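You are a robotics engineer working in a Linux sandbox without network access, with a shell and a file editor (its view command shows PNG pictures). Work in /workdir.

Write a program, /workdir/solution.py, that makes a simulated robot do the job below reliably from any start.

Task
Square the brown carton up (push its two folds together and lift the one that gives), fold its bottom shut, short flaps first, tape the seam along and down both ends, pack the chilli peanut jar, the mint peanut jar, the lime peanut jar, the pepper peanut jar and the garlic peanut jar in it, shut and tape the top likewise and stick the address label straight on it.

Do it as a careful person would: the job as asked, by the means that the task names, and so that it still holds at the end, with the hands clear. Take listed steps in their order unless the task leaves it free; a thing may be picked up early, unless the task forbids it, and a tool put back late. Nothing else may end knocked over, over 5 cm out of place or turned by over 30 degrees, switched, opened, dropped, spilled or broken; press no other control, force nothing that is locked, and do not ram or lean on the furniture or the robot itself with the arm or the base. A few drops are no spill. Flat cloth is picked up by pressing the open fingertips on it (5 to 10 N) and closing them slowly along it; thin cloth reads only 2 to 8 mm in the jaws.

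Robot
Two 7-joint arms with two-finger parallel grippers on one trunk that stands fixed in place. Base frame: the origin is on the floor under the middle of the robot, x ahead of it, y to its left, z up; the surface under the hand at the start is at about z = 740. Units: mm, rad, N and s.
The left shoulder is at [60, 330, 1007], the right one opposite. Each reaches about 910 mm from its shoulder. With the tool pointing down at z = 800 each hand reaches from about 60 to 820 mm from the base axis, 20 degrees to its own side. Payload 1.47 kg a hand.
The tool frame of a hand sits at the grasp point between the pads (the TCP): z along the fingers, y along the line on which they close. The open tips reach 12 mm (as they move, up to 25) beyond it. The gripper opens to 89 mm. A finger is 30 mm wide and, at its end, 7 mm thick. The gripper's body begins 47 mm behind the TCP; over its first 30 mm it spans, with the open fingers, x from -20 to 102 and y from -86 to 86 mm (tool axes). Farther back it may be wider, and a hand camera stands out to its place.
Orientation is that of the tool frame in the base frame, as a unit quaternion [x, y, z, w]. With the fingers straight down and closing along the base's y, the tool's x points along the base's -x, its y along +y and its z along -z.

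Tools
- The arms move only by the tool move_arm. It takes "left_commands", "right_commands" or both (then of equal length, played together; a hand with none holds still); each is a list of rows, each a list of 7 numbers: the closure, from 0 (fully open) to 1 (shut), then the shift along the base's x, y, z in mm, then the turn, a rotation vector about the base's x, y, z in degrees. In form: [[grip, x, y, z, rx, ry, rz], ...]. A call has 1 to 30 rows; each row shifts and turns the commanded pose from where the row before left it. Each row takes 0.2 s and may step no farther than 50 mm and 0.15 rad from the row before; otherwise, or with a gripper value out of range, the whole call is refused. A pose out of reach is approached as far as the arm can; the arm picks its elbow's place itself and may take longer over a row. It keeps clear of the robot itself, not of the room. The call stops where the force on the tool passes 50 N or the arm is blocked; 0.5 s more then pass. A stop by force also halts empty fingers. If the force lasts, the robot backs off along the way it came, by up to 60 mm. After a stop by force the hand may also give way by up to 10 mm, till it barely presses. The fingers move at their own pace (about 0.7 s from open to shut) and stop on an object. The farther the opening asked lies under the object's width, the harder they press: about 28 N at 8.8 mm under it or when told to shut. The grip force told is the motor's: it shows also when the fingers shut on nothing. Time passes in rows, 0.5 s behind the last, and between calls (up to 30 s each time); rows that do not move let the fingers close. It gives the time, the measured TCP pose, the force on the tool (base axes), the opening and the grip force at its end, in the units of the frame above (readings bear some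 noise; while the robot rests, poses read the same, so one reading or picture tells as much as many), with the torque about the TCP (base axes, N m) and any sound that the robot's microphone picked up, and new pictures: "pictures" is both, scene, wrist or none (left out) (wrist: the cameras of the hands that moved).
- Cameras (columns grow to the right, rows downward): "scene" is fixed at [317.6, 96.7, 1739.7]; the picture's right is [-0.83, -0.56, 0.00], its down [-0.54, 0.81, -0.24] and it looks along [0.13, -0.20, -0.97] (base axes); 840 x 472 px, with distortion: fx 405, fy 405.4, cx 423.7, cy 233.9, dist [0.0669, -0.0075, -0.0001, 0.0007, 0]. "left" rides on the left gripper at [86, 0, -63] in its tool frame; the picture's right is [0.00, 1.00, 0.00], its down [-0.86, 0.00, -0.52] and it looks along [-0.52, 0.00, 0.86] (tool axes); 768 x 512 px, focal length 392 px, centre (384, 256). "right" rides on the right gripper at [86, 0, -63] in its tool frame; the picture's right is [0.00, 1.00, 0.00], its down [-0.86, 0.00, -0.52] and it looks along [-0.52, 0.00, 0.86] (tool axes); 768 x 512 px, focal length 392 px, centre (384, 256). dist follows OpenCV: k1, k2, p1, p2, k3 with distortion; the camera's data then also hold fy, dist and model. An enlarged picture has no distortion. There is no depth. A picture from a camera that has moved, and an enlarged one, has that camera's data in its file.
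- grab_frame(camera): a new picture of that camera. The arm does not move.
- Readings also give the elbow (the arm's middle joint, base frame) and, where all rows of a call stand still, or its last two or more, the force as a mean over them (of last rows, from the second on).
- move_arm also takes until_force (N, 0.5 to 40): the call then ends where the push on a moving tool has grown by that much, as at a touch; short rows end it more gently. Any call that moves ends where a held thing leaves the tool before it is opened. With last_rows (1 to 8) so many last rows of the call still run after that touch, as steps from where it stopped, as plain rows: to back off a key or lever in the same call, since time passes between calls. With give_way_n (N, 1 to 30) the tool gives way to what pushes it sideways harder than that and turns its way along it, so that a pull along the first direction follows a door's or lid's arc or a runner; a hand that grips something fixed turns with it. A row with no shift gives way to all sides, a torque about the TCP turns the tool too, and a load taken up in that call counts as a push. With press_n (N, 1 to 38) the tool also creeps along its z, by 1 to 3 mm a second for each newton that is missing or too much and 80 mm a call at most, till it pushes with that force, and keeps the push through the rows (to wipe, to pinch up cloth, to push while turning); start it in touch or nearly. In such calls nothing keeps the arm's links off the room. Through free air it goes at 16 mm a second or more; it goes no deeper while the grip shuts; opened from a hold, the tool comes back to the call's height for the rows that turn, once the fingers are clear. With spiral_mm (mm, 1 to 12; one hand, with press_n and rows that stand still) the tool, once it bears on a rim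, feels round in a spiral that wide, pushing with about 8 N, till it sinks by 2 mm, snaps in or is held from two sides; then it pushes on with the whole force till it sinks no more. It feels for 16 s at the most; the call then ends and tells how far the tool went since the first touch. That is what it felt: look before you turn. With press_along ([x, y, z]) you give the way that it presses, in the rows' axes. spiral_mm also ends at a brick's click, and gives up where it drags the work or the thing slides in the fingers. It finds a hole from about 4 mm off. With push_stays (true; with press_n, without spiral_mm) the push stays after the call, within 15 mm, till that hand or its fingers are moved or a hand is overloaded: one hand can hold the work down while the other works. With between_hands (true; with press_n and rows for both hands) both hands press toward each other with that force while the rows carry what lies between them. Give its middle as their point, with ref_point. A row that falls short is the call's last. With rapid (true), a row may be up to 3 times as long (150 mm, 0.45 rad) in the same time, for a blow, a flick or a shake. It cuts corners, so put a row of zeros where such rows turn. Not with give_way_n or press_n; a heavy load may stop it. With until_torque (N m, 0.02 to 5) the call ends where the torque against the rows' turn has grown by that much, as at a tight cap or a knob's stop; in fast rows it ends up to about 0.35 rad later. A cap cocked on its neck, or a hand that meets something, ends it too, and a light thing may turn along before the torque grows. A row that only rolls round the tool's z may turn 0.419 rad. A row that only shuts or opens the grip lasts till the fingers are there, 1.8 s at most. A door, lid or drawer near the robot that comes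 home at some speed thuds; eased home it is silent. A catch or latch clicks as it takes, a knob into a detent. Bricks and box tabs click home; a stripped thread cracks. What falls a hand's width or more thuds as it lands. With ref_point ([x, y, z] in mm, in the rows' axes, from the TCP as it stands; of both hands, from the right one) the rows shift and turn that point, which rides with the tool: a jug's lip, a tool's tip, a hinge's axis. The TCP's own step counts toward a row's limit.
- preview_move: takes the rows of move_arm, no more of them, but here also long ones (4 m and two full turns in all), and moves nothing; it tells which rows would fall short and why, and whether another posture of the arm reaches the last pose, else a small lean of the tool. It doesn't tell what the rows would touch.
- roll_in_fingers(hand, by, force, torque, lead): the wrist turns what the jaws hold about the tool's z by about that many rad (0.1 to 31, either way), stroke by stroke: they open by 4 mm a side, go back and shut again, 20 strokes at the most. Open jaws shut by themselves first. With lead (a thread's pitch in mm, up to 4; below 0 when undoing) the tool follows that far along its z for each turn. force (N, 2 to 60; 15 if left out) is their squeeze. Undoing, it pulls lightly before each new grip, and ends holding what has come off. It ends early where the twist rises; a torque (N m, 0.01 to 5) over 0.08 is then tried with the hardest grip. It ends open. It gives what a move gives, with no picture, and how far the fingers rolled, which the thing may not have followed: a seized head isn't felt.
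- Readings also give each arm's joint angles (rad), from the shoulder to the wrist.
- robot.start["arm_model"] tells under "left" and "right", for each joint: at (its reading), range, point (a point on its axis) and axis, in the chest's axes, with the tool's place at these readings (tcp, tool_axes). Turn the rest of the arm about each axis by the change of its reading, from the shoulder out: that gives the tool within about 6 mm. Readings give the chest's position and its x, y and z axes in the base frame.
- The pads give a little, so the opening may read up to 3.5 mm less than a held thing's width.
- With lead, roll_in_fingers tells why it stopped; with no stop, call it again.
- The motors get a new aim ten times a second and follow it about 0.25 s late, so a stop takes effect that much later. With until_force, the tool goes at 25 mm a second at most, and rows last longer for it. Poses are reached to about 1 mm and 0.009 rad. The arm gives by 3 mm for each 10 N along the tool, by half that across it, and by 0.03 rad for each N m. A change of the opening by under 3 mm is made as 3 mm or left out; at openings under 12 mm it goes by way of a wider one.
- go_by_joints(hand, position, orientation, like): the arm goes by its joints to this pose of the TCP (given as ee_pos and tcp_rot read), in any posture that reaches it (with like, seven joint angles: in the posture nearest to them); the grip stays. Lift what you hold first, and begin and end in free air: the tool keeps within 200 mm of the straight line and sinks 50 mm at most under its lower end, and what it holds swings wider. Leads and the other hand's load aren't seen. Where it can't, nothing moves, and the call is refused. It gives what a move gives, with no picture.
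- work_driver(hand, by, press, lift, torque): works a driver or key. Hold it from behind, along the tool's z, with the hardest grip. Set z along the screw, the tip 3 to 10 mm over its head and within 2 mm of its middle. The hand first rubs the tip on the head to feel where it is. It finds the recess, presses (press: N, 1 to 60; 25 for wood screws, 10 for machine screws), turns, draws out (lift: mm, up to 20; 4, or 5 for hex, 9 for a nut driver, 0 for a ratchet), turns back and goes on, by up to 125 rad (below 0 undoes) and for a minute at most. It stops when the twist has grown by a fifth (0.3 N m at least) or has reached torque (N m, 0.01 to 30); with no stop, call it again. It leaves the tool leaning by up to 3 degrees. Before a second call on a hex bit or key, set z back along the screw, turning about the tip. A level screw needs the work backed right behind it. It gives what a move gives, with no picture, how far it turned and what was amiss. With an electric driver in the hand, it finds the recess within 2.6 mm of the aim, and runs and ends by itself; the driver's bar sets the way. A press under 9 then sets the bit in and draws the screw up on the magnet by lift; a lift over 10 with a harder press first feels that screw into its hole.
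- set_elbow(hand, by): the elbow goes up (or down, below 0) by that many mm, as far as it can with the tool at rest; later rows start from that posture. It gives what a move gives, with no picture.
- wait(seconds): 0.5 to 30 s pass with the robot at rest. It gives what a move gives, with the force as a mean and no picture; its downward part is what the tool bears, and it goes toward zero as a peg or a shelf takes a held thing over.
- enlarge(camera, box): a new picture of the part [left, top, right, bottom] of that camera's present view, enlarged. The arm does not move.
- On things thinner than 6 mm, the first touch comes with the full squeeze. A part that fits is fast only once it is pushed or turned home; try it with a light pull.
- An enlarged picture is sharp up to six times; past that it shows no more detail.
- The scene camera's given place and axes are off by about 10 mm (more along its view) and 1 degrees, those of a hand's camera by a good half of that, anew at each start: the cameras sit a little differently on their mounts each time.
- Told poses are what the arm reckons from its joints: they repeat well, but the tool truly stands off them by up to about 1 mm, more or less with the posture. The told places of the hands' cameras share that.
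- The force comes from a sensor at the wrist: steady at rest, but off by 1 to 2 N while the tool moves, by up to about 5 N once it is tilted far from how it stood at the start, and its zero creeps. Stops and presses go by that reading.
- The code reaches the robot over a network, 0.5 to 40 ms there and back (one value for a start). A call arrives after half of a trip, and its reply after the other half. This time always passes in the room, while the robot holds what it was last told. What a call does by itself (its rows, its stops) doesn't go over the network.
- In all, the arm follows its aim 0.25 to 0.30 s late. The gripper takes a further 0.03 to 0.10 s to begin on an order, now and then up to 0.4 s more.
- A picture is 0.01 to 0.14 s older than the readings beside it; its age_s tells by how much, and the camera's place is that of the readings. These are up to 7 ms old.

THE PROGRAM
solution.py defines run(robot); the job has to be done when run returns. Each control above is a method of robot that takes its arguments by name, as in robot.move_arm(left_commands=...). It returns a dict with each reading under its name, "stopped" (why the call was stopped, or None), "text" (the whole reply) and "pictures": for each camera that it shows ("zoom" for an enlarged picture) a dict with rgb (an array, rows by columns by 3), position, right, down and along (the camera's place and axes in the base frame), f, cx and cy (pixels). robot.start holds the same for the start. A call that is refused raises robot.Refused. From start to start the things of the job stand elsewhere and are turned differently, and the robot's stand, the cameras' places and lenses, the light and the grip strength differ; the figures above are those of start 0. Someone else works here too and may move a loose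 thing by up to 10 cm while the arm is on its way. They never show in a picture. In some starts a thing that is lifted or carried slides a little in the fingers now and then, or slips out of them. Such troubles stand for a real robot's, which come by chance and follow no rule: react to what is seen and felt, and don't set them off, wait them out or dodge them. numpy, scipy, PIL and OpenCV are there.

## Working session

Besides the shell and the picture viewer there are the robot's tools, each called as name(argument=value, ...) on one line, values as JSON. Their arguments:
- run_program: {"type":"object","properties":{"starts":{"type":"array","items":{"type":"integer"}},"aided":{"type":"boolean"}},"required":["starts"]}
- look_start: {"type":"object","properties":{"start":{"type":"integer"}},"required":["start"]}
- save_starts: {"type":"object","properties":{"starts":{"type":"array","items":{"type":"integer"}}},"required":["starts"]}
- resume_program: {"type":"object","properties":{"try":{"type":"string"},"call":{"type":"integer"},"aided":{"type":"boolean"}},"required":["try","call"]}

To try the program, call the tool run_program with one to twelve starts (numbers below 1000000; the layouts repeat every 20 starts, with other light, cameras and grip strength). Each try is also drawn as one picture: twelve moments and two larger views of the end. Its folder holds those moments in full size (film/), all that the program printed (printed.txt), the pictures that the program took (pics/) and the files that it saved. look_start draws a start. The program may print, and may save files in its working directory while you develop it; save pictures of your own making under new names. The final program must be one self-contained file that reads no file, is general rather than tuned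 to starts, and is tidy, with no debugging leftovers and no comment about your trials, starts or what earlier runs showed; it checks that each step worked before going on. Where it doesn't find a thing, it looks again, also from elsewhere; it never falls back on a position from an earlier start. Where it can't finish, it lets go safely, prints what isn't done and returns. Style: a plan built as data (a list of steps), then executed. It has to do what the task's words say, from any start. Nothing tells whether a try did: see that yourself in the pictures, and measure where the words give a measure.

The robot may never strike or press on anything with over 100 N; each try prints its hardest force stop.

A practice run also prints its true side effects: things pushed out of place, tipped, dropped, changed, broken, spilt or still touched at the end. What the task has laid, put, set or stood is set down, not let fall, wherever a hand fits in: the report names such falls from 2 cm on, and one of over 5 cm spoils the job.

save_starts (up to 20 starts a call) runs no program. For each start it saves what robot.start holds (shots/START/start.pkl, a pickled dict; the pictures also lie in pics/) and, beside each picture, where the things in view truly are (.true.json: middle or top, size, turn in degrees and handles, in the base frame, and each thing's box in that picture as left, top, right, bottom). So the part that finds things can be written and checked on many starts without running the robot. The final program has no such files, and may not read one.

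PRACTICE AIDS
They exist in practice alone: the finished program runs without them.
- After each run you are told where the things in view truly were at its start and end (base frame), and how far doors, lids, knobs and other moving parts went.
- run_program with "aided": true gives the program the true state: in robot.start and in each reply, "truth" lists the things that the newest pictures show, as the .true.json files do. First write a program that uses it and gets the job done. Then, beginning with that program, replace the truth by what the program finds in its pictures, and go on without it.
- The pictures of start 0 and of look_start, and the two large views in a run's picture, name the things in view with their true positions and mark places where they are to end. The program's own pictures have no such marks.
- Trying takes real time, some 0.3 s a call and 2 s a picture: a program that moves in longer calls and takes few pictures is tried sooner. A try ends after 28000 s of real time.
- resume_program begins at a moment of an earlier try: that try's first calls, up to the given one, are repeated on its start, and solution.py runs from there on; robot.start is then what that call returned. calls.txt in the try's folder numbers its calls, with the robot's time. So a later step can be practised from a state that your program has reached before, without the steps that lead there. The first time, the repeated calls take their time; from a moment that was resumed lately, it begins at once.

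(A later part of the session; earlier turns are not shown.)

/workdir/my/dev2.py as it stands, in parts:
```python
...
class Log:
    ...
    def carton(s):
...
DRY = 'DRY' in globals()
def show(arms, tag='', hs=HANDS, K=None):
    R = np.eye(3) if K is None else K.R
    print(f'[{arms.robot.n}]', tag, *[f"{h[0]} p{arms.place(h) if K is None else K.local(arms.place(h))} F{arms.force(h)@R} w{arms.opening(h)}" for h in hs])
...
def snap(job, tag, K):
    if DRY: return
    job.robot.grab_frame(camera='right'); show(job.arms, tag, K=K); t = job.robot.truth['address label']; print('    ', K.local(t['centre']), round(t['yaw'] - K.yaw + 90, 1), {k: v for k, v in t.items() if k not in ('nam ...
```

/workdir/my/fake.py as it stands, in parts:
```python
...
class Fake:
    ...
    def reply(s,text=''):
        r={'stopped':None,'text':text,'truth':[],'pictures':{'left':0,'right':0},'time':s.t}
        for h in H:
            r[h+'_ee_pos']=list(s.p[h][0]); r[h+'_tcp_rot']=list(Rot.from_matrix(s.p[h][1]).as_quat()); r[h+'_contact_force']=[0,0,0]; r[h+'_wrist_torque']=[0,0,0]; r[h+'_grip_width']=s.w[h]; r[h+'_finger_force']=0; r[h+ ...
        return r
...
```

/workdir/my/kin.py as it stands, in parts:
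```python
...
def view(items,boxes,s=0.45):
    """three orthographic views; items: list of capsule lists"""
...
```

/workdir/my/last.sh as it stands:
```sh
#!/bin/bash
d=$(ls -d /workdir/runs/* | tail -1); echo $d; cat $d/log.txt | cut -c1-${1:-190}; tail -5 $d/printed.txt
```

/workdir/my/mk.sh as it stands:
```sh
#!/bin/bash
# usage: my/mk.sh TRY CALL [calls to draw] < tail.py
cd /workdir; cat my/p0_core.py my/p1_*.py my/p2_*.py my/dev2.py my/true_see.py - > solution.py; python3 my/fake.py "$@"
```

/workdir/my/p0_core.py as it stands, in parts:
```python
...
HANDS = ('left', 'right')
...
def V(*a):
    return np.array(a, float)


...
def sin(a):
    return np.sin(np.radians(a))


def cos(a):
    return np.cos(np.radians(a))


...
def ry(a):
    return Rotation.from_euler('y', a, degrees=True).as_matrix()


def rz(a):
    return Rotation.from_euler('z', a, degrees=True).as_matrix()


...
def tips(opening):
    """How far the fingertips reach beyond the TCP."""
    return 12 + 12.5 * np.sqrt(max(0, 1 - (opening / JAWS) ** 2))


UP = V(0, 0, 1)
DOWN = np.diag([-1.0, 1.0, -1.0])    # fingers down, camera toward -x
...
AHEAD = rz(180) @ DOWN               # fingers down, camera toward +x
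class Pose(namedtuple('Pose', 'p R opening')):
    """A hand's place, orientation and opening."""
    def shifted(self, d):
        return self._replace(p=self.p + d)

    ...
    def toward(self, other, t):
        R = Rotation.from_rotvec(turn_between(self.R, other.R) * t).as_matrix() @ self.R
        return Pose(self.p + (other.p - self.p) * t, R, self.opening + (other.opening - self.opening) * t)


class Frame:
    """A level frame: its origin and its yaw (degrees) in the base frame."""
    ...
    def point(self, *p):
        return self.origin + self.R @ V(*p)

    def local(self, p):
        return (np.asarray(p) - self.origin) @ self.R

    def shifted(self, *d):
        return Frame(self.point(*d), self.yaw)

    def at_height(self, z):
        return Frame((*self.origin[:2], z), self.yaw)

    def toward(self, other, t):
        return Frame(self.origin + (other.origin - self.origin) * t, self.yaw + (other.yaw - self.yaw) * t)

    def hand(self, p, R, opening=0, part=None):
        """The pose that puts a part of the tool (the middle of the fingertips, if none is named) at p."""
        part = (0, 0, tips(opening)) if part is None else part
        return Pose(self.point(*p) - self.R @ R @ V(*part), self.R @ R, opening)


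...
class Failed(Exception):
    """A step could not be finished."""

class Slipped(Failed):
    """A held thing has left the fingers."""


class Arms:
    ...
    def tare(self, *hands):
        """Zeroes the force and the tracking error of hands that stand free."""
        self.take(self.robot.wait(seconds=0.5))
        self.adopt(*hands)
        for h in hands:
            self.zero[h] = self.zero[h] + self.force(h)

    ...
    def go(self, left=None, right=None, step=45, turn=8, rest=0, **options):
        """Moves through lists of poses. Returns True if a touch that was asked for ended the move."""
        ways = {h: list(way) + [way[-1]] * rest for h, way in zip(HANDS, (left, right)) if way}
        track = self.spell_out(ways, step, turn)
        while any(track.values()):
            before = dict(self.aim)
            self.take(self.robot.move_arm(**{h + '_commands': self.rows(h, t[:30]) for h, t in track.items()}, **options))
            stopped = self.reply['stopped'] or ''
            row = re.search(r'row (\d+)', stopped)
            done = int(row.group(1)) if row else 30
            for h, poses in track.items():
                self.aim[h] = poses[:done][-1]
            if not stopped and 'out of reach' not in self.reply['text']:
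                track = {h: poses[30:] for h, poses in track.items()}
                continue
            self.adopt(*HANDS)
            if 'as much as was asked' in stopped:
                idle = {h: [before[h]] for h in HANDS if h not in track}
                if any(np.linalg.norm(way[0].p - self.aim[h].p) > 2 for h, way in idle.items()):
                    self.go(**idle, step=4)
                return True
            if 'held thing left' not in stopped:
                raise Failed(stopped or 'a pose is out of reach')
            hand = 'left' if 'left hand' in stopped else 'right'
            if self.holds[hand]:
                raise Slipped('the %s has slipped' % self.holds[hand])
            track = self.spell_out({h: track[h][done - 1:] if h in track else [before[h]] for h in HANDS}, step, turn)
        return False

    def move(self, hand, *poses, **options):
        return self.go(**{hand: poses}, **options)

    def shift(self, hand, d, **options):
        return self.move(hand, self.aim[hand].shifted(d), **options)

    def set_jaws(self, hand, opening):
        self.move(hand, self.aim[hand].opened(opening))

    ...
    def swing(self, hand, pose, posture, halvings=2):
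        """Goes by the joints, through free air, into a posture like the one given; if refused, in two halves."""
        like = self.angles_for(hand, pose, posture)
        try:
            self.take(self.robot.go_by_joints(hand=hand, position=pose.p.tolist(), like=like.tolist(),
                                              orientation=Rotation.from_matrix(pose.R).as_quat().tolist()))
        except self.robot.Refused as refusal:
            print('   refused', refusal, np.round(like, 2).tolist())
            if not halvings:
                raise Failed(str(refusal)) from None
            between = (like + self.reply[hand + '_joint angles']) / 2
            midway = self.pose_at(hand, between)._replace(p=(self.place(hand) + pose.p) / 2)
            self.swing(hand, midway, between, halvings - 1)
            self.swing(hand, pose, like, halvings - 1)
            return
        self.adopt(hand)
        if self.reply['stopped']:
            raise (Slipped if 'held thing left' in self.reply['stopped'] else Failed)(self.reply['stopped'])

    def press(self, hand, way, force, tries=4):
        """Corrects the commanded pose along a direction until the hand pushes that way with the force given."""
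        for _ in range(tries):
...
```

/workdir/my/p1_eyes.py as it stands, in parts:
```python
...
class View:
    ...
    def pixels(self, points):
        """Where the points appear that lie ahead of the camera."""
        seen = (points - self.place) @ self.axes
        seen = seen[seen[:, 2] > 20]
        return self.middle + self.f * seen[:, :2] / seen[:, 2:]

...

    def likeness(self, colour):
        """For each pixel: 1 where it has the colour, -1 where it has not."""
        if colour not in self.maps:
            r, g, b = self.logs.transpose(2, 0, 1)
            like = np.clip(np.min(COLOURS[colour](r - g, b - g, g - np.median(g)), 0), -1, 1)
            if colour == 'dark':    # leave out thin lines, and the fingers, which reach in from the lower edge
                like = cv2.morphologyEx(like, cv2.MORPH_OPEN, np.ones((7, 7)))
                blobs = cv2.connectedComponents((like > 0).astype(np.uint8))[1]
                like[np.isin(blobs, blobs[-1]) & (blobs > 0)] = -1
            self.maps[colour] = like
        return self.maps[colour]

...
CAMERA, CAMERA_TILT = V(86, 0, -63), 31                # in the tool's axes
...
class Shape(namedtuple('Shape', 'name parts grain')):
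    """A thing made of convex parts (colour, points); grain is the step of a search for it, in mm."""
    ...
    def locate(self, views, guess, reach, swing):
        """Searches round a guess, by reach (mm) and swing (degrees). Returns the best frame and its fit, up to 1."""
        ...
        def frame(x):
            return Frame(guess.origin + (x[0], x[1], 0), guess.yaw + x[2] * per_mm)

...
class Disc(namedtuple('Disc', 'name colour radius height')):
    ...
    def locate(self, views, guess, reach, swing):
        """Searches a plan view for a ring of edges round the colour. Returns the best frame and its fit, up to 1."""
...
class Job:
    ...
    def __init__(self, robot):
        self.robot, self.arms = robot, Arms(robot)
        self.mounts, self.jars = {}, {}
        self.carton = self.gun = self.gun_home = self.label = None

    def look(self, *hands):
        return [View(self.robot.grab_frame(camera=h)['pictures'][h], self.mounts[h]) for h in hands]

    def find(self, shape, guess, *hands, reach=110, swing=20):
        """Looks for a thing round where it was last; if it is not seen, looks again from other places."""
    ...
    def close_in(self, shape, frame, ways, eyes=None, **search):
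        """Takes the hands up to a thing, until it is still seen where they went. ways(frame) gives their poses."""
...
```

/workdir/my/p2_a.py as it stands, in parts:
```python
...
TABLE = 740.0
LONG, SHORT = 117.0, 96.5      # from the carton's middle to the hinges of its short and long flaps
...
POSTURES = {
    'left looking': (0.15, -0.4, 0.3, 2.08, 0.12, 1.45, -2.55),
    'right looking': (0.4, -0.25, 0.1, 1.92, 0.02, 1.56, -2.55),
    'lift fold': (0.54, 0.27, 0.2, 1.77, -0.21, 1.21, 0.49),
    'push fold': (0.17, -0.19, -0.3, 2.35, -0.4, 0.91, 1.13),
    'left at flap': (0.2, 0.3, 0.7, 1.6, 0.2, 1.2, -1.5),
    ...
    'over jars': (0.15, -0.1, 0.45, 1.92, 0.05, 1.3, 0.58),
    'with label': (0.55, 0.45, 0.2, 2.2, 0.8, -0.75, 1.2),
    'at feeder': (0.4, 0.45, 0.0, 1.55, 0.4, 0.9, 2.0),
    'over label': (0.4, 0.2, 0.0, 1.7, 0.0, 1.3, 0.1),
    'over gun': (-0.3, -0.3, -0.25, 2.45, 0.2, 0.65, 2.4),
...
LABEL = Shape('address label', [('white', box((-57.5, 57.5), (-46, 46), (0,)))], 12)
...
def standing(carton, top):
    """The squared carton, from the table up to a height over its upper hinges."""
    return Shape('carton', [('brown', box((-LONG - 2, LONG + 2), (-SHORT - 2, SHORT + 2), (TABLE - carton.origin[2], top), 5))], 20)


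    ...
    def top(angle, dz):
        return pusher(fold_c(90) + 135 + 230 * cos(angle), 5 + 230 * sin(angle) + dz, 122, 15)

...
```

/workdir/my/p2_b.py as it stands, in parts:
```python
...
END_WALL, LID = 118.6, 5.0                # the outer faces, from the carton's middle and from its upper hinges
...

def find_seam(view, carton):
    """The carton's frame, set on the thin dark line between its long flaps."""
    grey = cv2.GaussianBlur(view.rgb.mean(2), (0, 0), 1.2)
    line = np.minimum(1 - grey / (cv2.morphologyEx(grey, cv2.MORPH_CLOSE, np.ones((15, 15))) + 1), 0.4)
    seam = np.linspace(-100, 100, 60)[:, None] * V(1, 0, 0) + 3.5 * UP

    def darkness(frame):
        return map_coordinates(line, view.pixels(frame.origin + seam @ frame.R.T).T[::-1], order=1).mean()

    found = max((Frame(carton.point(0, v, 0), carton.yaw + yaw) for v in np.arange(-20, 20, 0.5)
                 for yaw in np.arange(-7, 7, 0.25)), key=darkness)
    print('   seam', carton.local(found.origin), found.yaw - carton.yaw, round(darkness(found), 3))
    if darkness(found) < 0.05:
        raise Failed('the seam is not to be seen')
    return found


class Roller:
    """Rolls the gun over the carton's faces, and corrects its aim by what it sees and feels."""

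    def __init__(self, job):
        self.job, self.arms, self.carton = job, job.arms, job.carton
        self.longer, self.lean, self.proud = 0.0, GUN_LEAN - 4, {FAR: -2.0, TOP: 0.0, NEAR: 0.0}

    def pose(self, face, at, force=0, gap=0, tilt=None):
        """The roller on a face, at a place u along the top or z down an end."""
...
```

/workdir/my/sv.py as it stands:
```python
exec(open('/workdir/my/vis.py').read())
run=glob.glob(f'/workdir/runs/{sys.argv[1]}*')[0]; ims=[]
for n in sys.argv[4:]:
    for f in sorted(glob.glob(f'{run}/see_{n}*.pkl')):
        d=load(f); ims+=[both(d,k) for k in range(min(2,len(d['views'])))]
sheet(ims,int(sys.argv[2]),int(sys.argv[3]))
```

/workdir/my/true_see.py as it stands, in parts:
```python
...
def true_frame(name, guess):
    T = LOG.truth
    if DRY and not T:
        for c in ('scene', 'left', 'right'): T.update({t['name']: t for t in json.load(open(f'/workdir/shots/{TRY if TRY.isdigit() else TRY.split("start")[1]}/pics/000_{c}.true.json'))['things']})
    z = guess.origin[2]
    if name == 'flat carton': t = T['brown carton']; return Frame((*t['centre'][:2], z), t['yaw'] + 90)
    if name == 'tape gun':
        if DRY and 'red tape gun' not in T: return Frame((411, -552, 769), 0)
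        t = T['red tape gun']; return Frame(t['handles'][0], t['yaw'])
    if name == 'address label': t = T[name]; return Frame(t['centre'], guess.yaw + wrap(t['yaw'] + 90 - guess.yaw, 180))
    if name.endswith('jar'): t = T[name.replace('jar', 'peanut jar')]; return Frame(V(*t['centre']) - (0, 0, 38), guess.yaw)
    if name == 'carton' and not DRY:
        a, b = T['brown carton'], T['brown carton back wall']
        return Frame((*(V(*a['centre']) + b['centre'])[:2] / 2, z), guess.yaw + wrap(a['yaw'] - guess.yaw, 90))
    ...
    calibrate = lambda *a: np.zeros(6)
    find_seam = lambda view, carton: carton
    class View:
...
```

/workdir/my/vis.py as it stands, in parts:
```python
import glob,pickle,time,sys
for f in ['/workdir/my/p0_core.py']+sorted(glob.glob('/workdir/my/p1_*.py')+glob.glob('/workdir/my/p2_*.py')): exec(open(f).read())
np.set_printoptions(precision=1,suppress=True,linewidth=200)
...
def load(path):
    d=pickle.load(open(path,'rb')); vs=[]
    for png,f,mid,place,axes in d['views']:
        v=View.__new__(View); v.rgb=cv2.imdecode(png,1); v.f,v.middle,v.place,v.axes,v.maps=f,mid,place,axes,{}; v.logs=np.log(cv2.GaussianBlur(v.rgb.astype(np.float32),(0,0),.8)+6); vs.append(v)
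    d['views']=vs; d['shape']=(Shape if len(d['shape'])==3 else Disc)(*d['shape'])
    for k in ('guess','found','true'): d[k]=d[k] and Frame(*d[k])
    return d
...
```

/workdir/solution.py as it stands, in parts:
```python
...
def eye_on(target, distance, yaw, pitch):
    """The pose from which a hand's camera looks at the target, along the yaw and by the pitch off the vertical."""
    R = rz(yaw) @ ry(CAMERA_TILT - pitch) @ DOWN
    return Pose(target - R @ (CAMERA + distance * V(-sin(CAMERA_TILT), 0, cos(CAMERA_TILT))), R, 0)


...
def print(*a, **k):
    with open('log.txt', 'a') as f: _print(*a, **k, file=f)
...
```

```bash
cd /workdir; sed -n 1,200p runs/031_start15/log.txt | cut -c1-260 | head -20; cat runs/031_start15/calls.txt | tail -8; tail -3 runs/031_start15/states.jsonl | cut -c1-900; echo; tail -22 runs/061_start16/log.txt | cut -c1-200;  tail -2 runs/061_start16/states.jsonl | python3 -c "
import sys,json
for l in sys.stdin:
    d=json.loads(l); print([t for t in d.get('truth',[]) if 'lime' in t['name']])"; grep -n -i "gun" runs/031_start15/solution.py | tail -12
```

```text
at gun l p[ 398.1 -106.6  963.1] F[0.8 0.5 9.3] T[7. 2. 3.] w44.4 r p[ 462.7 -553.8  767.5] F[-1.1  0.4  4.7] T[7. 0. 3.] w54.0
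   carton [436.0, 0.0, 886.0] yaw -166.0 tilt 90 inside [459.0, -94.0, 931.0] yaw -166.0  Bb=88 Fb=90 Lb=90 Rb=90 Bt=3 Bw=92 Rw=88 | gun [505.0, -535.0, 769.0] yaw 0.0 tilt 0 h [[411.0, -552.0, 769.0]]
gripped l p[ 398.1 -106.5  963.1] F[1.  0.5 9.2] T[9. 2. 3.] w44.4 r p[ 464.  -554.9  770.7] F[-2.1  0.4 10.9] T[-10. -18.   9.] w21.9
lifted l p[ 398.1 -106.7  963.1] F[1.4 0.2 8.7] T[10.  2.  2.] w44.4 r p[ 463.1 -551.8  825.8] F[-0.1  0.5 -4.1] T[-15.  24.   1.] w21.9
   carton [436.0, 0.0, 886.0] yaw -166.0 tilt 90 inside [459.0, -94.0, 931.0] yaw -166.0  Bb=88 Fb=90 Lb=90 Rb=90 Bt=3 Bw=92 Rw=88 | gun [507.0, -535.0, 821.0] yaw 0.0 tilt 5 h [[414.0, -552.0, 829.0]]
   [6 move_arm] stopped in row 5 (right hand): the held thing left the tool; the commanded pose is now the measured one
81 125.2 s move_arm
82 127.2 s move_arm
83 131.0 s move_arm
84 131.0 s grab_frame
85 132.2 s move_arm
86 134.2 s move_arm
87 134.2 s grab_frame
88 136.5 s move_arm
{"n": 4, "call": "move_arm", "stopped": null, "time": 134.2, "left_ee_pos": [398.1, -106.7, 963.1], "left_tcp_rot": [-0.033, 0.999, -0.021, 0.004], "left_contact_force": [1.4, 0.2, 8.7], "left_mean force": [0.72, 0.78, 9.41], "left_wrist_torque": [0.1, 0.02, 0.02], "left_grip_width": 44.4, "left_finger_force": 2.0, "left_joint angles": [0.745, 0.251, 0.178, 1.749, -0.031, 1.107, -2.145], "left_elbow": [144.0, 240.1, 1278.0], "right_ee_pos": [463.1, -551.8, 825.8], "right_tcp_rot": [0.999, 0.001, -0.051, 0.001], "right_contact_force": [-0.1, 0.5, -4.1], "right_mean force": [0.08, 0.52, -4.23], "right_wrist_torque": [-0.15, 0.24, 0.01], "right_grip_width": 21.9, "right_finger_force": 27.4, "right_joint angles": [0.058, 0.274, -0.557, 2.169, 0.127, 0.833, -0.581], "right_elbow": [183.8, -350.8, 1276.9], "right joints allow a turn about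 the tool's z of": [4.189, -2.618], "chest position": [0
{"n": 5, "call": "grab_frame", "stopped": null, "taken": "", "truth": [{"name": "brown carton", "centre": [436.0, 0.0, 886.0], "size": [230.0, 101.0, 4.0], "yaw": -166.0, "tilt": 90, "foot_top_z": [836.0, 937.0]}, {"name": "chilli peanut jar", "centre": [373.0, 166.0, 788.0], "size": [52.0, 52.0, 76.0], "yaw": -99.0, "tilt": 0, "foot_top_z": [750.0, 826.0]}, {"name": "brown carton inside", "top": [459.0, -94.0, 931.0], "size": [218.0, 178.0], "yaw": -166.0}, {"name": "mint peanut jar", "centre": [419.0, 74.0, 788.0], "size": [52.0, 52.0, 76.0], "yaw": -90.0, "tilt": 0, "foot_top_z": [750.0, 826.0]}, {"name": "lime peanut jar", "centre": [465.0, 166.0, 788.0], "size": [52.0, 52.0, 76.0], "yaw": -81.0, "tilt": 0, "foot_top_z": [750.0, 826.0]}, {"name": "pepper peanut jar", "centre": [511.0, 74.0, 788.0], "size": [52.0, 52.0, 76.0], "yaw": -99.0, "tilt": 0, "foot_top_z": [750.0, 826.0]}, {"
{"n": 6, "call": "move_arm", "stopped": "stopped in row 5 (right hand): the held thing left the tool; the commanded pose is now the measured one", "time": 136.5, "left_ee_pos": [398.2, -107.6, 966.8], "left_tcp_rot": [-0.032, 0.999, -0.022, 0.005], "left_contact_force": [-0.6, 1.1, 4.8], "left_wrist_torque": [0.02, 0.03, 0.02], "left_grip_width": 44.1, "left_finger_force": 1.7, "left_joint angles": [0.745, 0.251, 0.18, 1.742, -0.031, 1.112, -2.145], "left_elbow": [144.0, 240.1, 1278.0], "right_ee_pos": [444.7, -498.7, 967.3], "right_tcp_rot": [0.988, -0.04, -0.117, -0.089], "right_contact_force": [0.2, 0.7, 0.1], "right_wrist_torque": [-0.1, 0.02, 0.03], "right_grip_width": 0.0, "right_finger_force": 22.2, "right_joint angles": [0.105, 0.084, -0.576, 1.925, 0.11, 1.436, -0.426], "right_elbow": [131.1, -351.2, 1295.0], "right joints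 allow a turn about the tool's z of": [3.491, -2.618], "c

[8] lifted l p[373.5 167.2 834.8] F[ 0.  -0.1 -0.9] w51.1
[9] across l p[ 455.9 -204.1 1019.8] F[ 0.3 -0.1 -0.3] w51.1
   [12 move_arm] stopped in row 9 (left hand): touch
[12] touch True l p[ 455.4 -204.3  811.6] F[-0.3  0.5  1.4] w51.1
[16] see chilli jar [ 455.2 -206.   748. ] 0.0 fit 0.91 moved 2 err [-0.8  0.   1. ] 0.0 0.1s
[19] see mint jar [420.1  72.9 750. ] 0.0 fit 0.97 moved 1 err [ 1.1 -1.1  0. ] 0.0 0.1s
jar mint [420.1  72.9 750. ] [-15.  10.] -71.55023757810271
[21] gripped l p[419.3  73.  814.3] F[ 0.2 -0.2  0. ] w51.4
[22] lifted l p[419.7  72.6 834.2] F[ 0.3 -0.3 -1.2] w51.4
[23] across l p[ 434.5 -139.4 1019.6] F[ 0.4  0.3 -0.9] w51.4
   [26 move_arm] stopped in row 9 (left hand): touch
[26] touch True l p[ 434.  -140.5  811.1] F[ 0.2 -0.   1. ] w51.4
[30] see mint jar [ 435.  -140.2  748. ] 0.0 fit 0.86 moved 1 err [-0.  -1.2  1. ] 0.0 0.1s
[33] see lime jar [465.8 163.3 750. ] 0.0 fit 0.90 moved 2 err [ 0.8 -2.7  0. ] 0.0 0.2s
jar lime [465.8 163.3 750. ] [-45. -15.] -71.55023757810271
[35] gripped l p[465.3 162.8 813.6] F[ 0.  -0.1  0.3] w51.4
[36] lifted l p[465.6 163.3 833.9] F[ 0.3  0.  -1.3] w51.4
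   [37 move_arm] heard: thud | stopped in row 9 (left hand): the held thing left the tool
FAILED the lime jar has slipped
[37]  l p[ 460.2  137.5 1018.2] F[ 0.1 -0.4 -0.2] w0.0 r p[ 474.3 -369.7 1038.2] F[-0.1 -0.1 -0. ] w55.9
   q [0.34, 0.1, 0.17, 1.75, -0.1, 1.54, -0.31] [-0.12, -0.32, -0.0, 2.19, 0.07, 1.14, -0.51]
   [38] carton [344, -174, 792] yaw 109 tilt 90  Lb=90 Bt=1 Ft=1 Lt=0 Rt=0 Lw=88 Rw=88
[{'name': 'lime peanut jar', 'centre': [400.0, 114.0, 776.0], 'size': [52.0, 52.0, 76.0], 'yaw': -49.0, 'tilt': 90, 'foot_top_z': [740.0, 812.0]}]
[{'name': 'lime peanut jar', 'centre': [400.0, 114.0, 776.0], 'size': [52.0, 52.0, 76.0], 'yaw': -49.0, 'tilt': 90, 'foot_top_z': [740.0, 812.0]}]
112:        if 'red tape gun' in s.seen:
113:            t = T['red tape gun']; o += f" | gun {t['centre']} yaw {t['yaw']} tilt {t['tilt']} h {t.get('handles')}"
154:def gun_at(P,G,g=GP,Rg=RG): return (np.array(P,float)+G@(g-ROL),G@Rg)
162:    ok(b.go(right=[(V(480,-480,1000),rz(-200)@DOWN),gun_at(P0+V(0,0,80),I),gun_at(P0,I)],hold=1)); b.show('at gun'); look()
164:    ok(b.go(right=[gun_at(P0+V(0,0,60),I)],step=15,hold=2)); b.show('lifted'); look()
166:    def G(x,z,t,y=0): return gun_at(K.c+K.R@V(x,y,z),K.R@GT(t))
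167:    ok(b.go(right=[gun_at(P0+V(-30,30,170),I),G(60,50,30,-260),G(150,50,0,-60),G(165,40,-25),G(150,-60,-25)],hold=2)); b.show('at far'); look(); look('right')
```

```bash
cd /workdir; cat > my/p2_d.py <<'E'
# ---------------------------------------------------------------- the label
# The label's own axes, from its middle: x along it, away from the end that overhangs the feeder.

PANEL, PINCH = 38.0, 20.0     # the label bends in thirds; the fingertips end this far from the first bend
LEVEL = V((0, 0, 1), (1, 0, 0), (0, 1, 0))    # fingers along x, closing vertically, camera toward +y
ON_FEEDER, HANGING = (20, 0, 0), (20, 35, 40)     # how steeply the thirds slope down, from the fingers on
LAYING = [HANGING, (23, 28, 24), (26, 18, 9), (30, 6, 0)]
LABEL_PLACE = V(0, -45, LID + 2)     # on the near long flap, in the carton's axes


def bent(slopes):
    """Points along the label from the fingertips to its far end, which stays where it is when the label lies flat."""
    steps = [length * V(cos(a), 0, -sin(a)) for length, a in zip((PINCH, PANEL, PANEL), slopes)]
    return V(1.5 * PANEL, 0, 0) - np.cumsum([V(0, 0, 0)] + steps[::-1], 0)[::-1]


def holding_label(frame, slopes, skew, shift=(0, 0, 0), opening=0):
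    return frame.hand(bent(slopes)[0] + shift, ry(slopes[0]) @ rz(skew) @ LEVEL, opening)


def eye_on(target, distance, yaw, pitch):
    """The pose from which a hand's camera looks at the target, along the yaw and by the pitch off the vertical."""
    R = rz(yaw) @ ry(CAMERA_TILT - pitch) @ DOWN
    return Pose(target - R @ (CAMERA + distance * V(-sin(CAMERA_TILT), 0, cos(CAMERA_TILT))), R, 0)


def best_skew(label, carton):
    """The least turn of the hand against the label that keeps the wrist clear of the carton."""
    def room(skew):
        pose = holding_label(label, ON_FEEDER, skew)
        axis = carton.local(pose.p - np.outer(range(50, 280, 10), pose.R[:, 2]))
        return np.linalg.norm(np.maximum(np.abs(axis[:, :2]) - (LONG, SHORT), 0), axis=1).min()

    return max(range(0, -41, -4), key=lambda skew: min(room(skew), 65))


def take_label(job):
    """Pinches the label's free end and peels it off the feeder, while the right camera watches."""
    arms = job.arms

    def ready(label):
        job.skew = best_skew(label, job.carton)
        return dict(left=[holding_label(label, ON_FEEDER, job.skew, (-35, 0, 80), 36)],
                    right=[eye_on(label.origin, 270, 70, 48)])

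    poses = ready(job.label)
    arms.rise('left', TABLE + 260)
    arms.swing('left', poses['left'][0].shifted(90 * UP), POSTURES['with label'])
    arms.swing('right', poses['right'][0], POSTURES['at feeder'])
    label = job.label = job.close_in(LABEL, job.label, ready, eyes=['right'])
    print('skew', job.skew)  #dev
    arms.move('left', *[holding_label(label, ON_FEEDER, job.skew, shift, 36) for shift in ((-40, 0, 30), (-35, 0, 0))], step=15)
    arms.move('left', holding_label(label, ON_FEEDER, job.skew, (-2, 0, 0), 36), step=8, rest=1)
    arms.set_jaws('left', 0)
    arms.holds['left'] = LABEL.name
    arms.move('left', holding_label(label, (20, 20, 20), job.skew, (0, 0, 12)), step=5)
    arms.move('left', holding_label(label, (20, 20, 20), job.skew, (-10, 0, 90)), step=20, rest=1)
    show(arms, 'label up', ['left'])  #dev
    if LABEL.locate(job.look('right'), label, 12, 0)[1] > LABEL.least_fit and not DRY:
        arms.holds['left'] = None
        raise Missed('the label is still on the feeder')


def stick_label(job):
    """Lays the label down from its far end, holds that with the right hand and draws the left hand out."""
    arms = job.arms
    arms.move('right', arms.aim['right'].shifted(V(-30, -80, 40)))
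    arms.swing('right', eye_on(job.carton.point(0, -20, 0), 280, job.carton.yaw + 180, 32), POSTURES['over label'])
    job.carton = job.find(standing(job.carton, LID), job.carton, 'right')
    job.carton = find_seam(*job.look('right'), job.carton)
    place = aim = job.carton.shifted(*LABEL_PLACE)

    hover = 14 * UP
    hanging = Shape(LABEL.name, [('white', np.vstack([bent(HANGING) + hover + (0, y, 0) for y in (-46, 46)]))], 8)
    arms.go(left=[holding_label(aim, HANGING, job.skew, 45 * UP)],
            right=[eye_on(place.point(-10, 0, 40), 240, place.yaw + 180, 42)], step=25, turn=5)
    for _ in range(3):
        arms.move('left', holding_label(aim, HANGING, job.skew, hover), step=15, rest=2)
        seen = job.find(hanging, place, 'right', reach=24, swing=20)
        snap(job, 'hanging', place)  #dev
        off, turn = place.local(seen.origin), seen.yaw - place.yaw
        if abs(off[1]) < 2.5 and abs(turn) < 1:
            break
        aim = Frame(place.origin + rz(-turn) @ (aim.origin - seen.origin), aim.yaw - turn)
    arms.move('left', *[holding_label(aim, slopes, job.skew) for slopes in LAYING], step=4, turn=2, rest=1)

    arms.move('right', place.hand((55, 0, 90), AHEAD), place.hand((PANEL, 0, 12), AHEAD), step=20)
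    arms.bear_down('right', 20, 7)
    arms.holds['left'] = None
    arms.move('left', holding_label(aim, LAYING[-1], job.skew, (0, 0, 3), 14))
    arms.move('left', holding_label(aim, LAYING[-1], job.skew, (-35, 0, 3), 14), step=4)
    arms.move('left', holding_label(aim, LAYING[-1], job.skew, (-70, 0, 45)), step=20)
    job.label = place


def rub_label(job):
    """Rubs the whole label down from its far end on, while the left hand holds the carton, and checks how it lies."""
    arms, place = job.arms, job.label
    arms.move('left', *[job.carton.hand((-88, 62, z), ry(40) @ LEVEL) for z in (60, 25)], step=25, turn=5)
    arms.bear_down('left', 25, 12)
    arms.press('right', -UP, 7)
    depth = place.local(arms.aim['right'].p)[2] - tips(0)
    lanes = [(x, side * 38 * (-1) ** k, depth) for k, x in enumerate((42, 21, 0, -21, -42)) for side in (1, -1)]
    for ends in zip(lanes[::2], lanes[1::2]):
        arms.move('right', *[place.hand(p, AHEAD) for p in ends], step=8, rest=1)
        show(arms, 'rubbed', K=place)  #dev
    arms.go(**{h: [arms.aim[h].shifted(25 * UP)] for h in HANDS}, step=15)
    arms.go(left=[arms.aim['left'].shifted(job.carton.R @ V(-40, 60, 90))],
            right=[eye_on(place.origin, 260, place.yaw + 180, 30)], rest=1)
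    seen = job.find(LABEL, place, 'right', reach=24, swing=20)
    snap(job, 'stuck', place)  #dev
    if abs(seen.yaw - place.yaw) > 4 or np.linalg.norm(seen.origin - place.origin) > 15:
        raise Failed('the label does not lie straight at its place')
E
python3 - <<'E'
import re
def sub(p,a,b,n=1):
    s=open(p).read(); assert s.count(a)>=1,(p,a); open(p,'w').write(s.replace(a,b) if n==0 else s.replace(a,b,n))
c='/workdir/my/p0_core.py'
sub(c,'''class Slipped(Failed):
    """A held thing has left the fingers."""
''','''class Missed(Failed):
    """The fingers have not got a thing, or have lost it; the step may be tried again."""
''')
s=open(c).read().replace("""            if self.holds[hand]:
                raise Slipped('the %s has slipped' % self.holds[hand])
""","""            self.check_hold(hand)
""").replace("""        if self.reply['stopped']:
            raise (Slipped if 'held thing left' in self.reply['stopped'] else Failed)(self.reply['stopped'])
""","""        if self.reply['stopped']:
            if 'held thing left' in self.reply['stopped']:
                self.check_hold(hand)
            raise Failed(self.reply['stopped'])
""").replace("""    def move(self, hand, *poses, **options):""","""    def check_hold(self, hand):
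        \"\"\"Called when something is felt to leave a hand; that only matters if the hand was meant to hold it.\"\"\"
        lost, self.holds[hand] = self.holds[hand], None
        if lost:
            raise Missed('the %s has slipped out of the fingers' % lost)

    def move(self, hand, *poses, **options):""").replace("""    def set_jaws(self""","""    def rise(self, hand, z):
        if self.aim[hand].p[2] < z:
            self.shift(hand, (z - self.aim[hand].p[2]) * UP, step=30)

    def set_jaws(self""").replace("print('   refused', refusal, np.round(like, 2).tolist())","print('   refused', refusal, np.round(like, 2).tolist())  #dev")
s+='''
    def bear_down(self, hand, most, force):
        """Lowers a hand, by so many mm at most, until it touches, and presses there."""
        self.tare(hand)
        if not self.shift(hand, -most * UP, step=3, until_force=3) and not DRY:
            raise Failed('the %s hand meets nothing' % hand)
        self.press(hand, -UP, force)
'''
open(c,'w').write(s)
sub('/workdir/my/p1_eyes.py',"self.carton = self.gun = self.gun_home = self.label = None","self.carton = self.gun = self.gun_home = self.label = None\n        self.skew = 0    # how the left hand is turned against the label")
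sub('/workdir/my/p2_a.py',"'over label': (0.4, 0.2, 0.0, 1.7, 0.0, 1.3, 0.1)","'over label': (0.2, 0.05, 0.05, 1.9, 0.0, 1.2, 0.95)")
sub('/workdir/my/true_see.py',"t = T[name]; return Frame(t['centre'],","t = T[name]; return Frame((*t['centre'][:2], z),")
E
printf 'def run(robot):\n    job = Job(robot, state=%s)\n    if DRY: FAKE.extra = {"carton":((513,-147,791),(119,99,52),rz(-42.5))}\n    attempt(job, %s)\n' "$(cat runs/065_start3/job_120.txt)" "take_label, stick_label, rub_label" | my/mk.sh 065_start3 367
```

```text
call 2 swing left: sink -12
call 9: left feeder -1.0 link 8 row 0
call 23: right carton -6.0 link 8 row 6
call 24: right carton -9.0 link 8 row 0
call 25: right carton -12.0 link 8 row 0
call 26: right carton -14.0 link 8 row 0
call 27: right carton -17.0 link 8 row 0
call 33: left carton -11.0 link 8 row 8
call 34: left carton -16.0 link 8 row 1
call 35: left carton -21.0 link 8 row 1
call 36: left carton -25.0 link 8 row 1
call 37: left carton -29.0 link 8 row 1
call 38: right carton -20.0 link 8 row 0
call 39: right carton -23.0 link 8 row 0
call 40: right carton -26.0 link 8 row 0
call 41: right carton -28.0 link 8 row 0
call 42: right carton -28.0 link 8 row 0
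call 43: right carton -28.0 link 8 row 3
call 44: right carton -28.0 link 8 row 0
call 45: right carton -28.0 link 8 row 3
call 46: right carton -28.0 link 8 row 0
call 47: left carton -18.0 link 8 row 0; right carton -16.0 link 8 row 0
dry ok 49 calls 74 s {'left': array([-0.1, -0. ,  0.4,  2.5, -1. , -0.4,  2.2]), 'right': array([ 0.2, -0. ,  0.1,  2. , -0. ,  1.2,  1. ])}
```

resume_program(try="065_start3", call=367, aided=true)

```text
start 3: the program ran to its end; ended at 760 s after 47 calls; force stops 0; side effects: none; picture: runs/070_start3/film.png
truly, at the start (base frame, mm): brown carton middle [448.0, -147.0, 742.0], turned -100.0 degrees; chilli peanut jar middle [373.0, 166.0, 788.0], turned -99.0 degrees; brown carton inside top [404.0, -139.0, 838.0], turned -100.0 degrees; mint peanut jar middle [419.0, 74.0, 788.0], turned -90.0 degrees; lime peanut jar middle [465.0, 166.0, 788.0], turned -81.0 degrees; pepper peanut jar middle [511.0, 74.0, 788.0], turned -99.0 degrees; garlic peanut jar middle [557.0, 166.0, 788.0], turned -90.0 degrees; address label middle [683.0, 87.0, 815.0], turned -87.0 degrees; brown carton left bottom flap middle [358.0, -110.0, 749.0], turned to 0.0 degrees (shut 90.0, open 0.0); brown carton left wall middle [452.0, -127.0, 749.0], turned to 2.0 degrees (shut 90.0, open 0.0); brown carton front bottom flap middle [351.0, -129.0, 742.0], turned to 0.0 degrees (shut 90.0, open 0.0); brown carton left top flap middle [545.0, -144.0, 749.0], turned to 0.0 degrees (shut 90.0, open 0.0); brown carton front top flap middle [545.0, -164.0, 742.0], turned to 0.0 degrees (shut 90.0, open 0.0); brown carton back bottom flap middle [317.0, -316.0, 752.0], turned to 0.0 degrees (shut 90.0, open 0.0); jar board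 middle [465.0, 120.0, 745.0], turned -90.0 degrees; brown carton back wall middle [414.0, -333.0, 752.0], turned to 178.0 degrees (shut 90.0, open 0.0)
truly, at the end (base frame, mm): brown carton middle [447.0, -221.0, 792.0], turned 137.0 degrees; address label middle [471.0, -184.0, 845.0], turned -136.0 degrees; brown carton front top flap middle [480.0, -186.0, 843.0], turned to 90.1 degrees (shut 90.0, open 0.0); brown carton left top flap middle [560.0, -196.0, 839.0], turned to 89.9 degrees (shut 90.0, open 0.0); brown carton right top flap middle [462.0, -101.0, 839.0], turned to 89.9 degrees (shut 90.0, open 0.0); brown carton back top flap middle [542.0, -111.0, 843.0], turned to 90.1 degrees (shut 90.0, open 0.0); brown carton right wall middle [425.0, -69.0, 792.0], turned to 88.1 degrees (shut 90.0, open 0.0); brown carton back wall middle [575.0, -76.0, 792.0], turned to 91.9 degrees (shut 90.0, open 0.0); brown carton left wall middle [596.0, -228.0, 792.0], turned to 88.1 degrees (shut 90.0, open 0.0); jar board middle [465.0, 120.0, 745.0], turned -90.0 degrees; brown carton right bottom flap middle [462.0, -101.0, 745.0], turned to 89.8 degrees (shut 90.0, open 0.0); label feeder middle [709.0, 89.0, 777.0], turned -87.0 degrees; leaflet middle [833.0, -225.0, 873.0], turned -88.0 degrees; red tape gun middle [500.0, -543.0, 769.0], turned -14.0 degrees
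truly, parts that move: brown carton left bottom flap turns from 90 (shut) to 0 (open) degrees: 0 at the start, 0 to 0 on the way, 0 at the end; brown carton left wall turns from 90 (shut) to 0 (open) degrees: 2 at the start, 2 to 88.1 on the way, 88.1 at the end; brown carton front bottom flap turns from 90 (shut) to 0 (open) degrees: 0 at the start, 0 to 0 on the way, 0 at the end; brown carton left top flap turns from 90 (shut) to 0 (open) degrees: 0 at the start, 0 to 90 on the way, 89.9 at the end; brown carton front top flap turns from 90 (shut) to 0 (open) degrees: 0 at the start, 0 to 90.2 on the way, 90.1 at the end; brown carton back bottom flap turns from 90 (shut) to 0 (open) degrees: 0 at the start, 0 to 0 on the way, 0 at the end; brown carton back wall turns from 90 (shut) to 0 (open) degrees: 178 at the start, 91.9 to 178 on the way, 91.9 at the end; brown carton right top flap turns from 90 (shut) to 0 (open) degrees: 90 at the start, 89.9 to 90 on the way, 89.9 at the end
```

```bash
cd /workdir; my/last.sh; d=$(ls -d runs/* | tail -1); python3 my/sv.py $(basename $d) 3 480 0
```

```text
/workdir/runs/070_start3
[6] see address label [683.   88.1 815. ] 3.5 fit 0.88 moved 1 err [0.1 1.1 0. ] 0.5 0.4s
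skew 0
[11] label up l p[616.9  83.2 945.9] F[ 0.2  0.  -0.4] w0.5
[12] see address label [668.9 113.  815. ] 3.5 fit -0.75 moved 29 err [-0.7 28.   0. ] 0.5 0.1s
== take_label 12 t 705
   q [0.61, 0.55, 0.18, 2.11, 1.03, -0.99, 1.07] [0.44, 0.54, 0.0, 1.4, 0.24, 1.0, 2.25]
[15] see carton [ 508.7 -147.8  838. ] -41.0 fit 0.89 moved 5 err [-2.6 -2.1  0. ] 2.0 0.2s
   seam [ 0. -7.  0.] -4.0 0.077
[19] see address label [ 471.6 -187.9  845. ] -44.6 fit 0.85 moved 3 err [-8.1 -0.9  0. ] 0.4 0.2s
[20] hanging l p[-44.4  -0.8  75. ] F[ 0.1  0.3 -0.2] w0.5 r p[ 54.3   0.1 173.7] F[-0.1  0.3  0.2] w0.0
     [ 9.8 -1.7 43. ] 0.0 {'tilt': 35, 'foot_top_z': [858.0, 918.0]}
[22] see address label [ 472.6 -185.2  845. ] -45.4 fit 0.84 moved 0 err [-8.6 -0.4  0. ] -0.4 0.1s
[23] hanging l p[-45.6   2.2  75.3] F[ 0.2  0.3 -0.1] w0.5 r p[ 54.3   0.1 173.7] F[-0.1  0.4  0.2] w0.0
     [ 9.1  0.5 43. ] 0.0 {'tilt': 35, 'foot_top_z': [858.0, 918.0]}
   [27 move_arm] stopped in row 7 (right hand): touch
== stick_label 32 t 732
   q [0.65, 0.25, 0.44, 2.63, 0.42, -0.82, 1.32] [0.24, 0.09, 0.02, 2.24, -0.0, 0.82, 1.05]
   [35 move_arm] stopped in row 7 (left hand): touch
[39] rubbed l p[-105.7  106.8   20.3] F[-3.5 -1.  10.6] w0.0 r p[ 41.8 -35.   24.4] F[-1.2  3.5  6.2] w0.0
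[40] rubbed l p[-105.7  106.8   20.3] F[-3.3 -0.8 10.3] w0.0 r p[21.5 37.5 24.3] F[ 0.1 -5.1  9.4] w0.0
[41] rubbed l p[-105.7  106.9   20.3] F[-3.3 -0.9 10.5] w0.0 r p[ -0.1 -33.8  24.6] F[-0.9  3.4  6.1] w0.0
[42] rubbed l p[-105.7  106.9   20.3] F[-3.1 -0.9 10.4] w0.0 r p[-20.3  38.3  24.3] F[ 0.2 -5.2  9.7] w0.0
[43] rubbed l p[-105.6  107.    20.3] F[-3.  -0.8 10.6] w0.0 r p[-42.2 -33.6  24.5] F[-0.7  3.5  6.6] w0.0
[46] see address label [ 471.2 -183.9  845. ] -45.8 fit 0.85 moved 1 err [0.  0.2 0. ] 0.2 0.1s
[47] stuck l p[-147.2  166.8  128.2] F[-0.2  0.3  0.1] w0.0 r p[ 45.3   0.6 160.8] F[-0.3 -0.  -0.1] w0.0
     [-1.5 -0.3  0. ] -1.0 {'tilt': 0, 'foot_top_z': [845.0, 845.0]}
== rub_label 47 t 760
   q [-0.18, -0.02, 0.46, 2.41, -1.42, -0.39, 2.65] [0.23, -0.07, 0.03, 2.01, -0.02, 1.19, 1.05]
```

View /workdir/my/a.png

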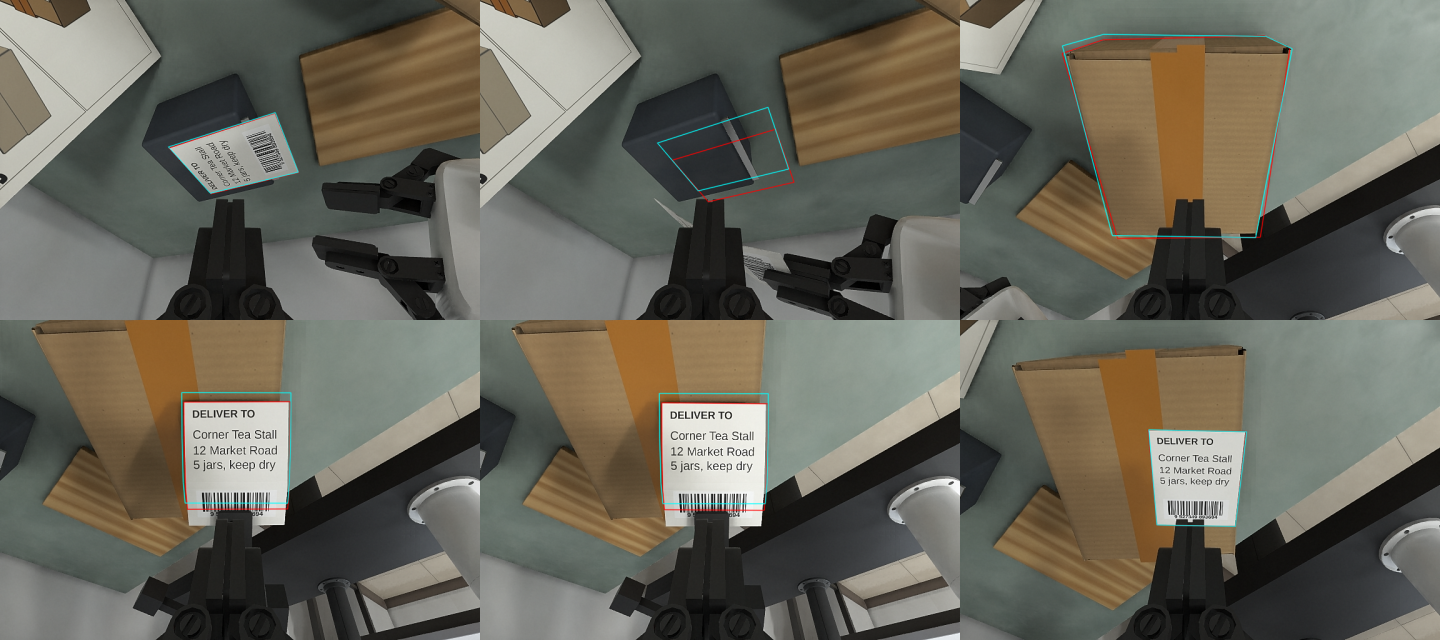

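```bash
cd /workdir; python3 - <<'E'
def sub(p,a,b,n=1):
    s=open(p).read(); assert s.count(a)>=1,(p,a); open(p,'w').write(s.replace(a,b) if n==0 else s.replace(a,b,n))
p='/workdir/my/p2_b.py'; s=open(p).read()
a=s.index('def find_seam'); b=s.index('class Roller')
s=s[:a]+'''def find_seam(view, carton):
    """The carton's frame, set on the thin dark line between its long flaps."""
    grey = cv2.GaussianBlur(view.rgb.mean(2), (0, 0), 1.2)
    line = np.minimum(1 - grey / (cv2.morphologyEx(grey, cv2.MORPH_CLOSE, np.ones((15, 15))) + 1), 0.4)
    seam, darkness = view.trace(line, carton.shifted(0, 0, 3.5), 20)
    print('   seam', carton.local(seam.origin), seam.yaw - carton.yaw, round(darkness, 3))  #dev
    if darkness < 0.12:
        raise Failed('the long flaps do not meet in a seam')
    return seam.at_height(carton.origin[2])


'''+s[b:]
open(p,'w').write(s)
sub('/workdir/my/p1_eyes.py','''    def likeness(self, colour):''','''    def trace(self, image, guess, reach):
        """The level line near a frame's x axis along which an image is brightest, as a frame, and the mean there."""
        line = np.linspace(-100, 100, 60)[:, None] * V(1, 0, 0)

        def mean(frame):
            return map_coordinates(image, self.pixels(frame.origin + line @ frame.R.T).T[::-1], order=1).mean()

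        best = max((Frame(guess.point(0, v, 0), guess.yaw + yaw) for v in np.arange(-reach, reach, 0.5)
                    for yaw in np.arange(-7, 7, 0.25)), key=mean)
        return best, mean(best)

    def likeness(self, colour):''')
p='/workdir/my/p2_d.py'
sub(p,'''def best_skew(''','''def find_long_edges(view, carton):
    """The shut carton's frame, set midway between the long edges of its top."""
    logs = cv2.GaussianBlur(view.logs, (0, 0), 1)
    steps = np.minimum(np.linalg.norm(cv2.Sobel(logs, -1, 1, 0) + 1j * cv2.Sobel(logs, -1, 0, 1), axis=2), 1.5)
    (left, a), (right, b) = [view.trace(steps, carton.shifted(0, s * (SHORT + 2), LID), 9) for s in (1, -1)]
    print('   edges', carton.local(left.origin), left.yaw, carton.local(right.origin), right.yaw, round(a, 2), round(b, 2))  #dev
    return left.toward(right, 0.5).at_height(carton.origin[2])


def best_skew(''')
sub(p,"job.carton = find_seam(*job.look('right'), job.carton)","job.carton = find_long_edges(*job.look('right'), job.carton)")
sub('/workdir/my/true_see.py',"    find_seam = lambda","    find_seam = find_long_edges = lambda")
E
grep -h "seam" runs/0[4-6]*/log.txt | awk '{print $NF}' | sort -n | tr '\n' ' '; python3 - <<'E'
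exec(open('/workdir/my/vis.py').read())
d=load('/workdir/runs/070_start3/see_015_carton.pkl'); f=find_long_edges(d['views'][0],d['found']); print(f.origin,f.yaw,d['true'].local(f.origin),d['true'].yaw)
E
```

```text
0.33 0.332 0.358 0.36 0.375 215 216 253 258 258 259 600 664    edges [-0. 99.  5.] -43.028912886082416 [ -0. -96.   5.] -42.778912886082416 1.09 0.94
[ 509.7 -146.7  838. ] -42.903912886082416 [-2.6 -0.6  0. ] -42.99999999999999
```

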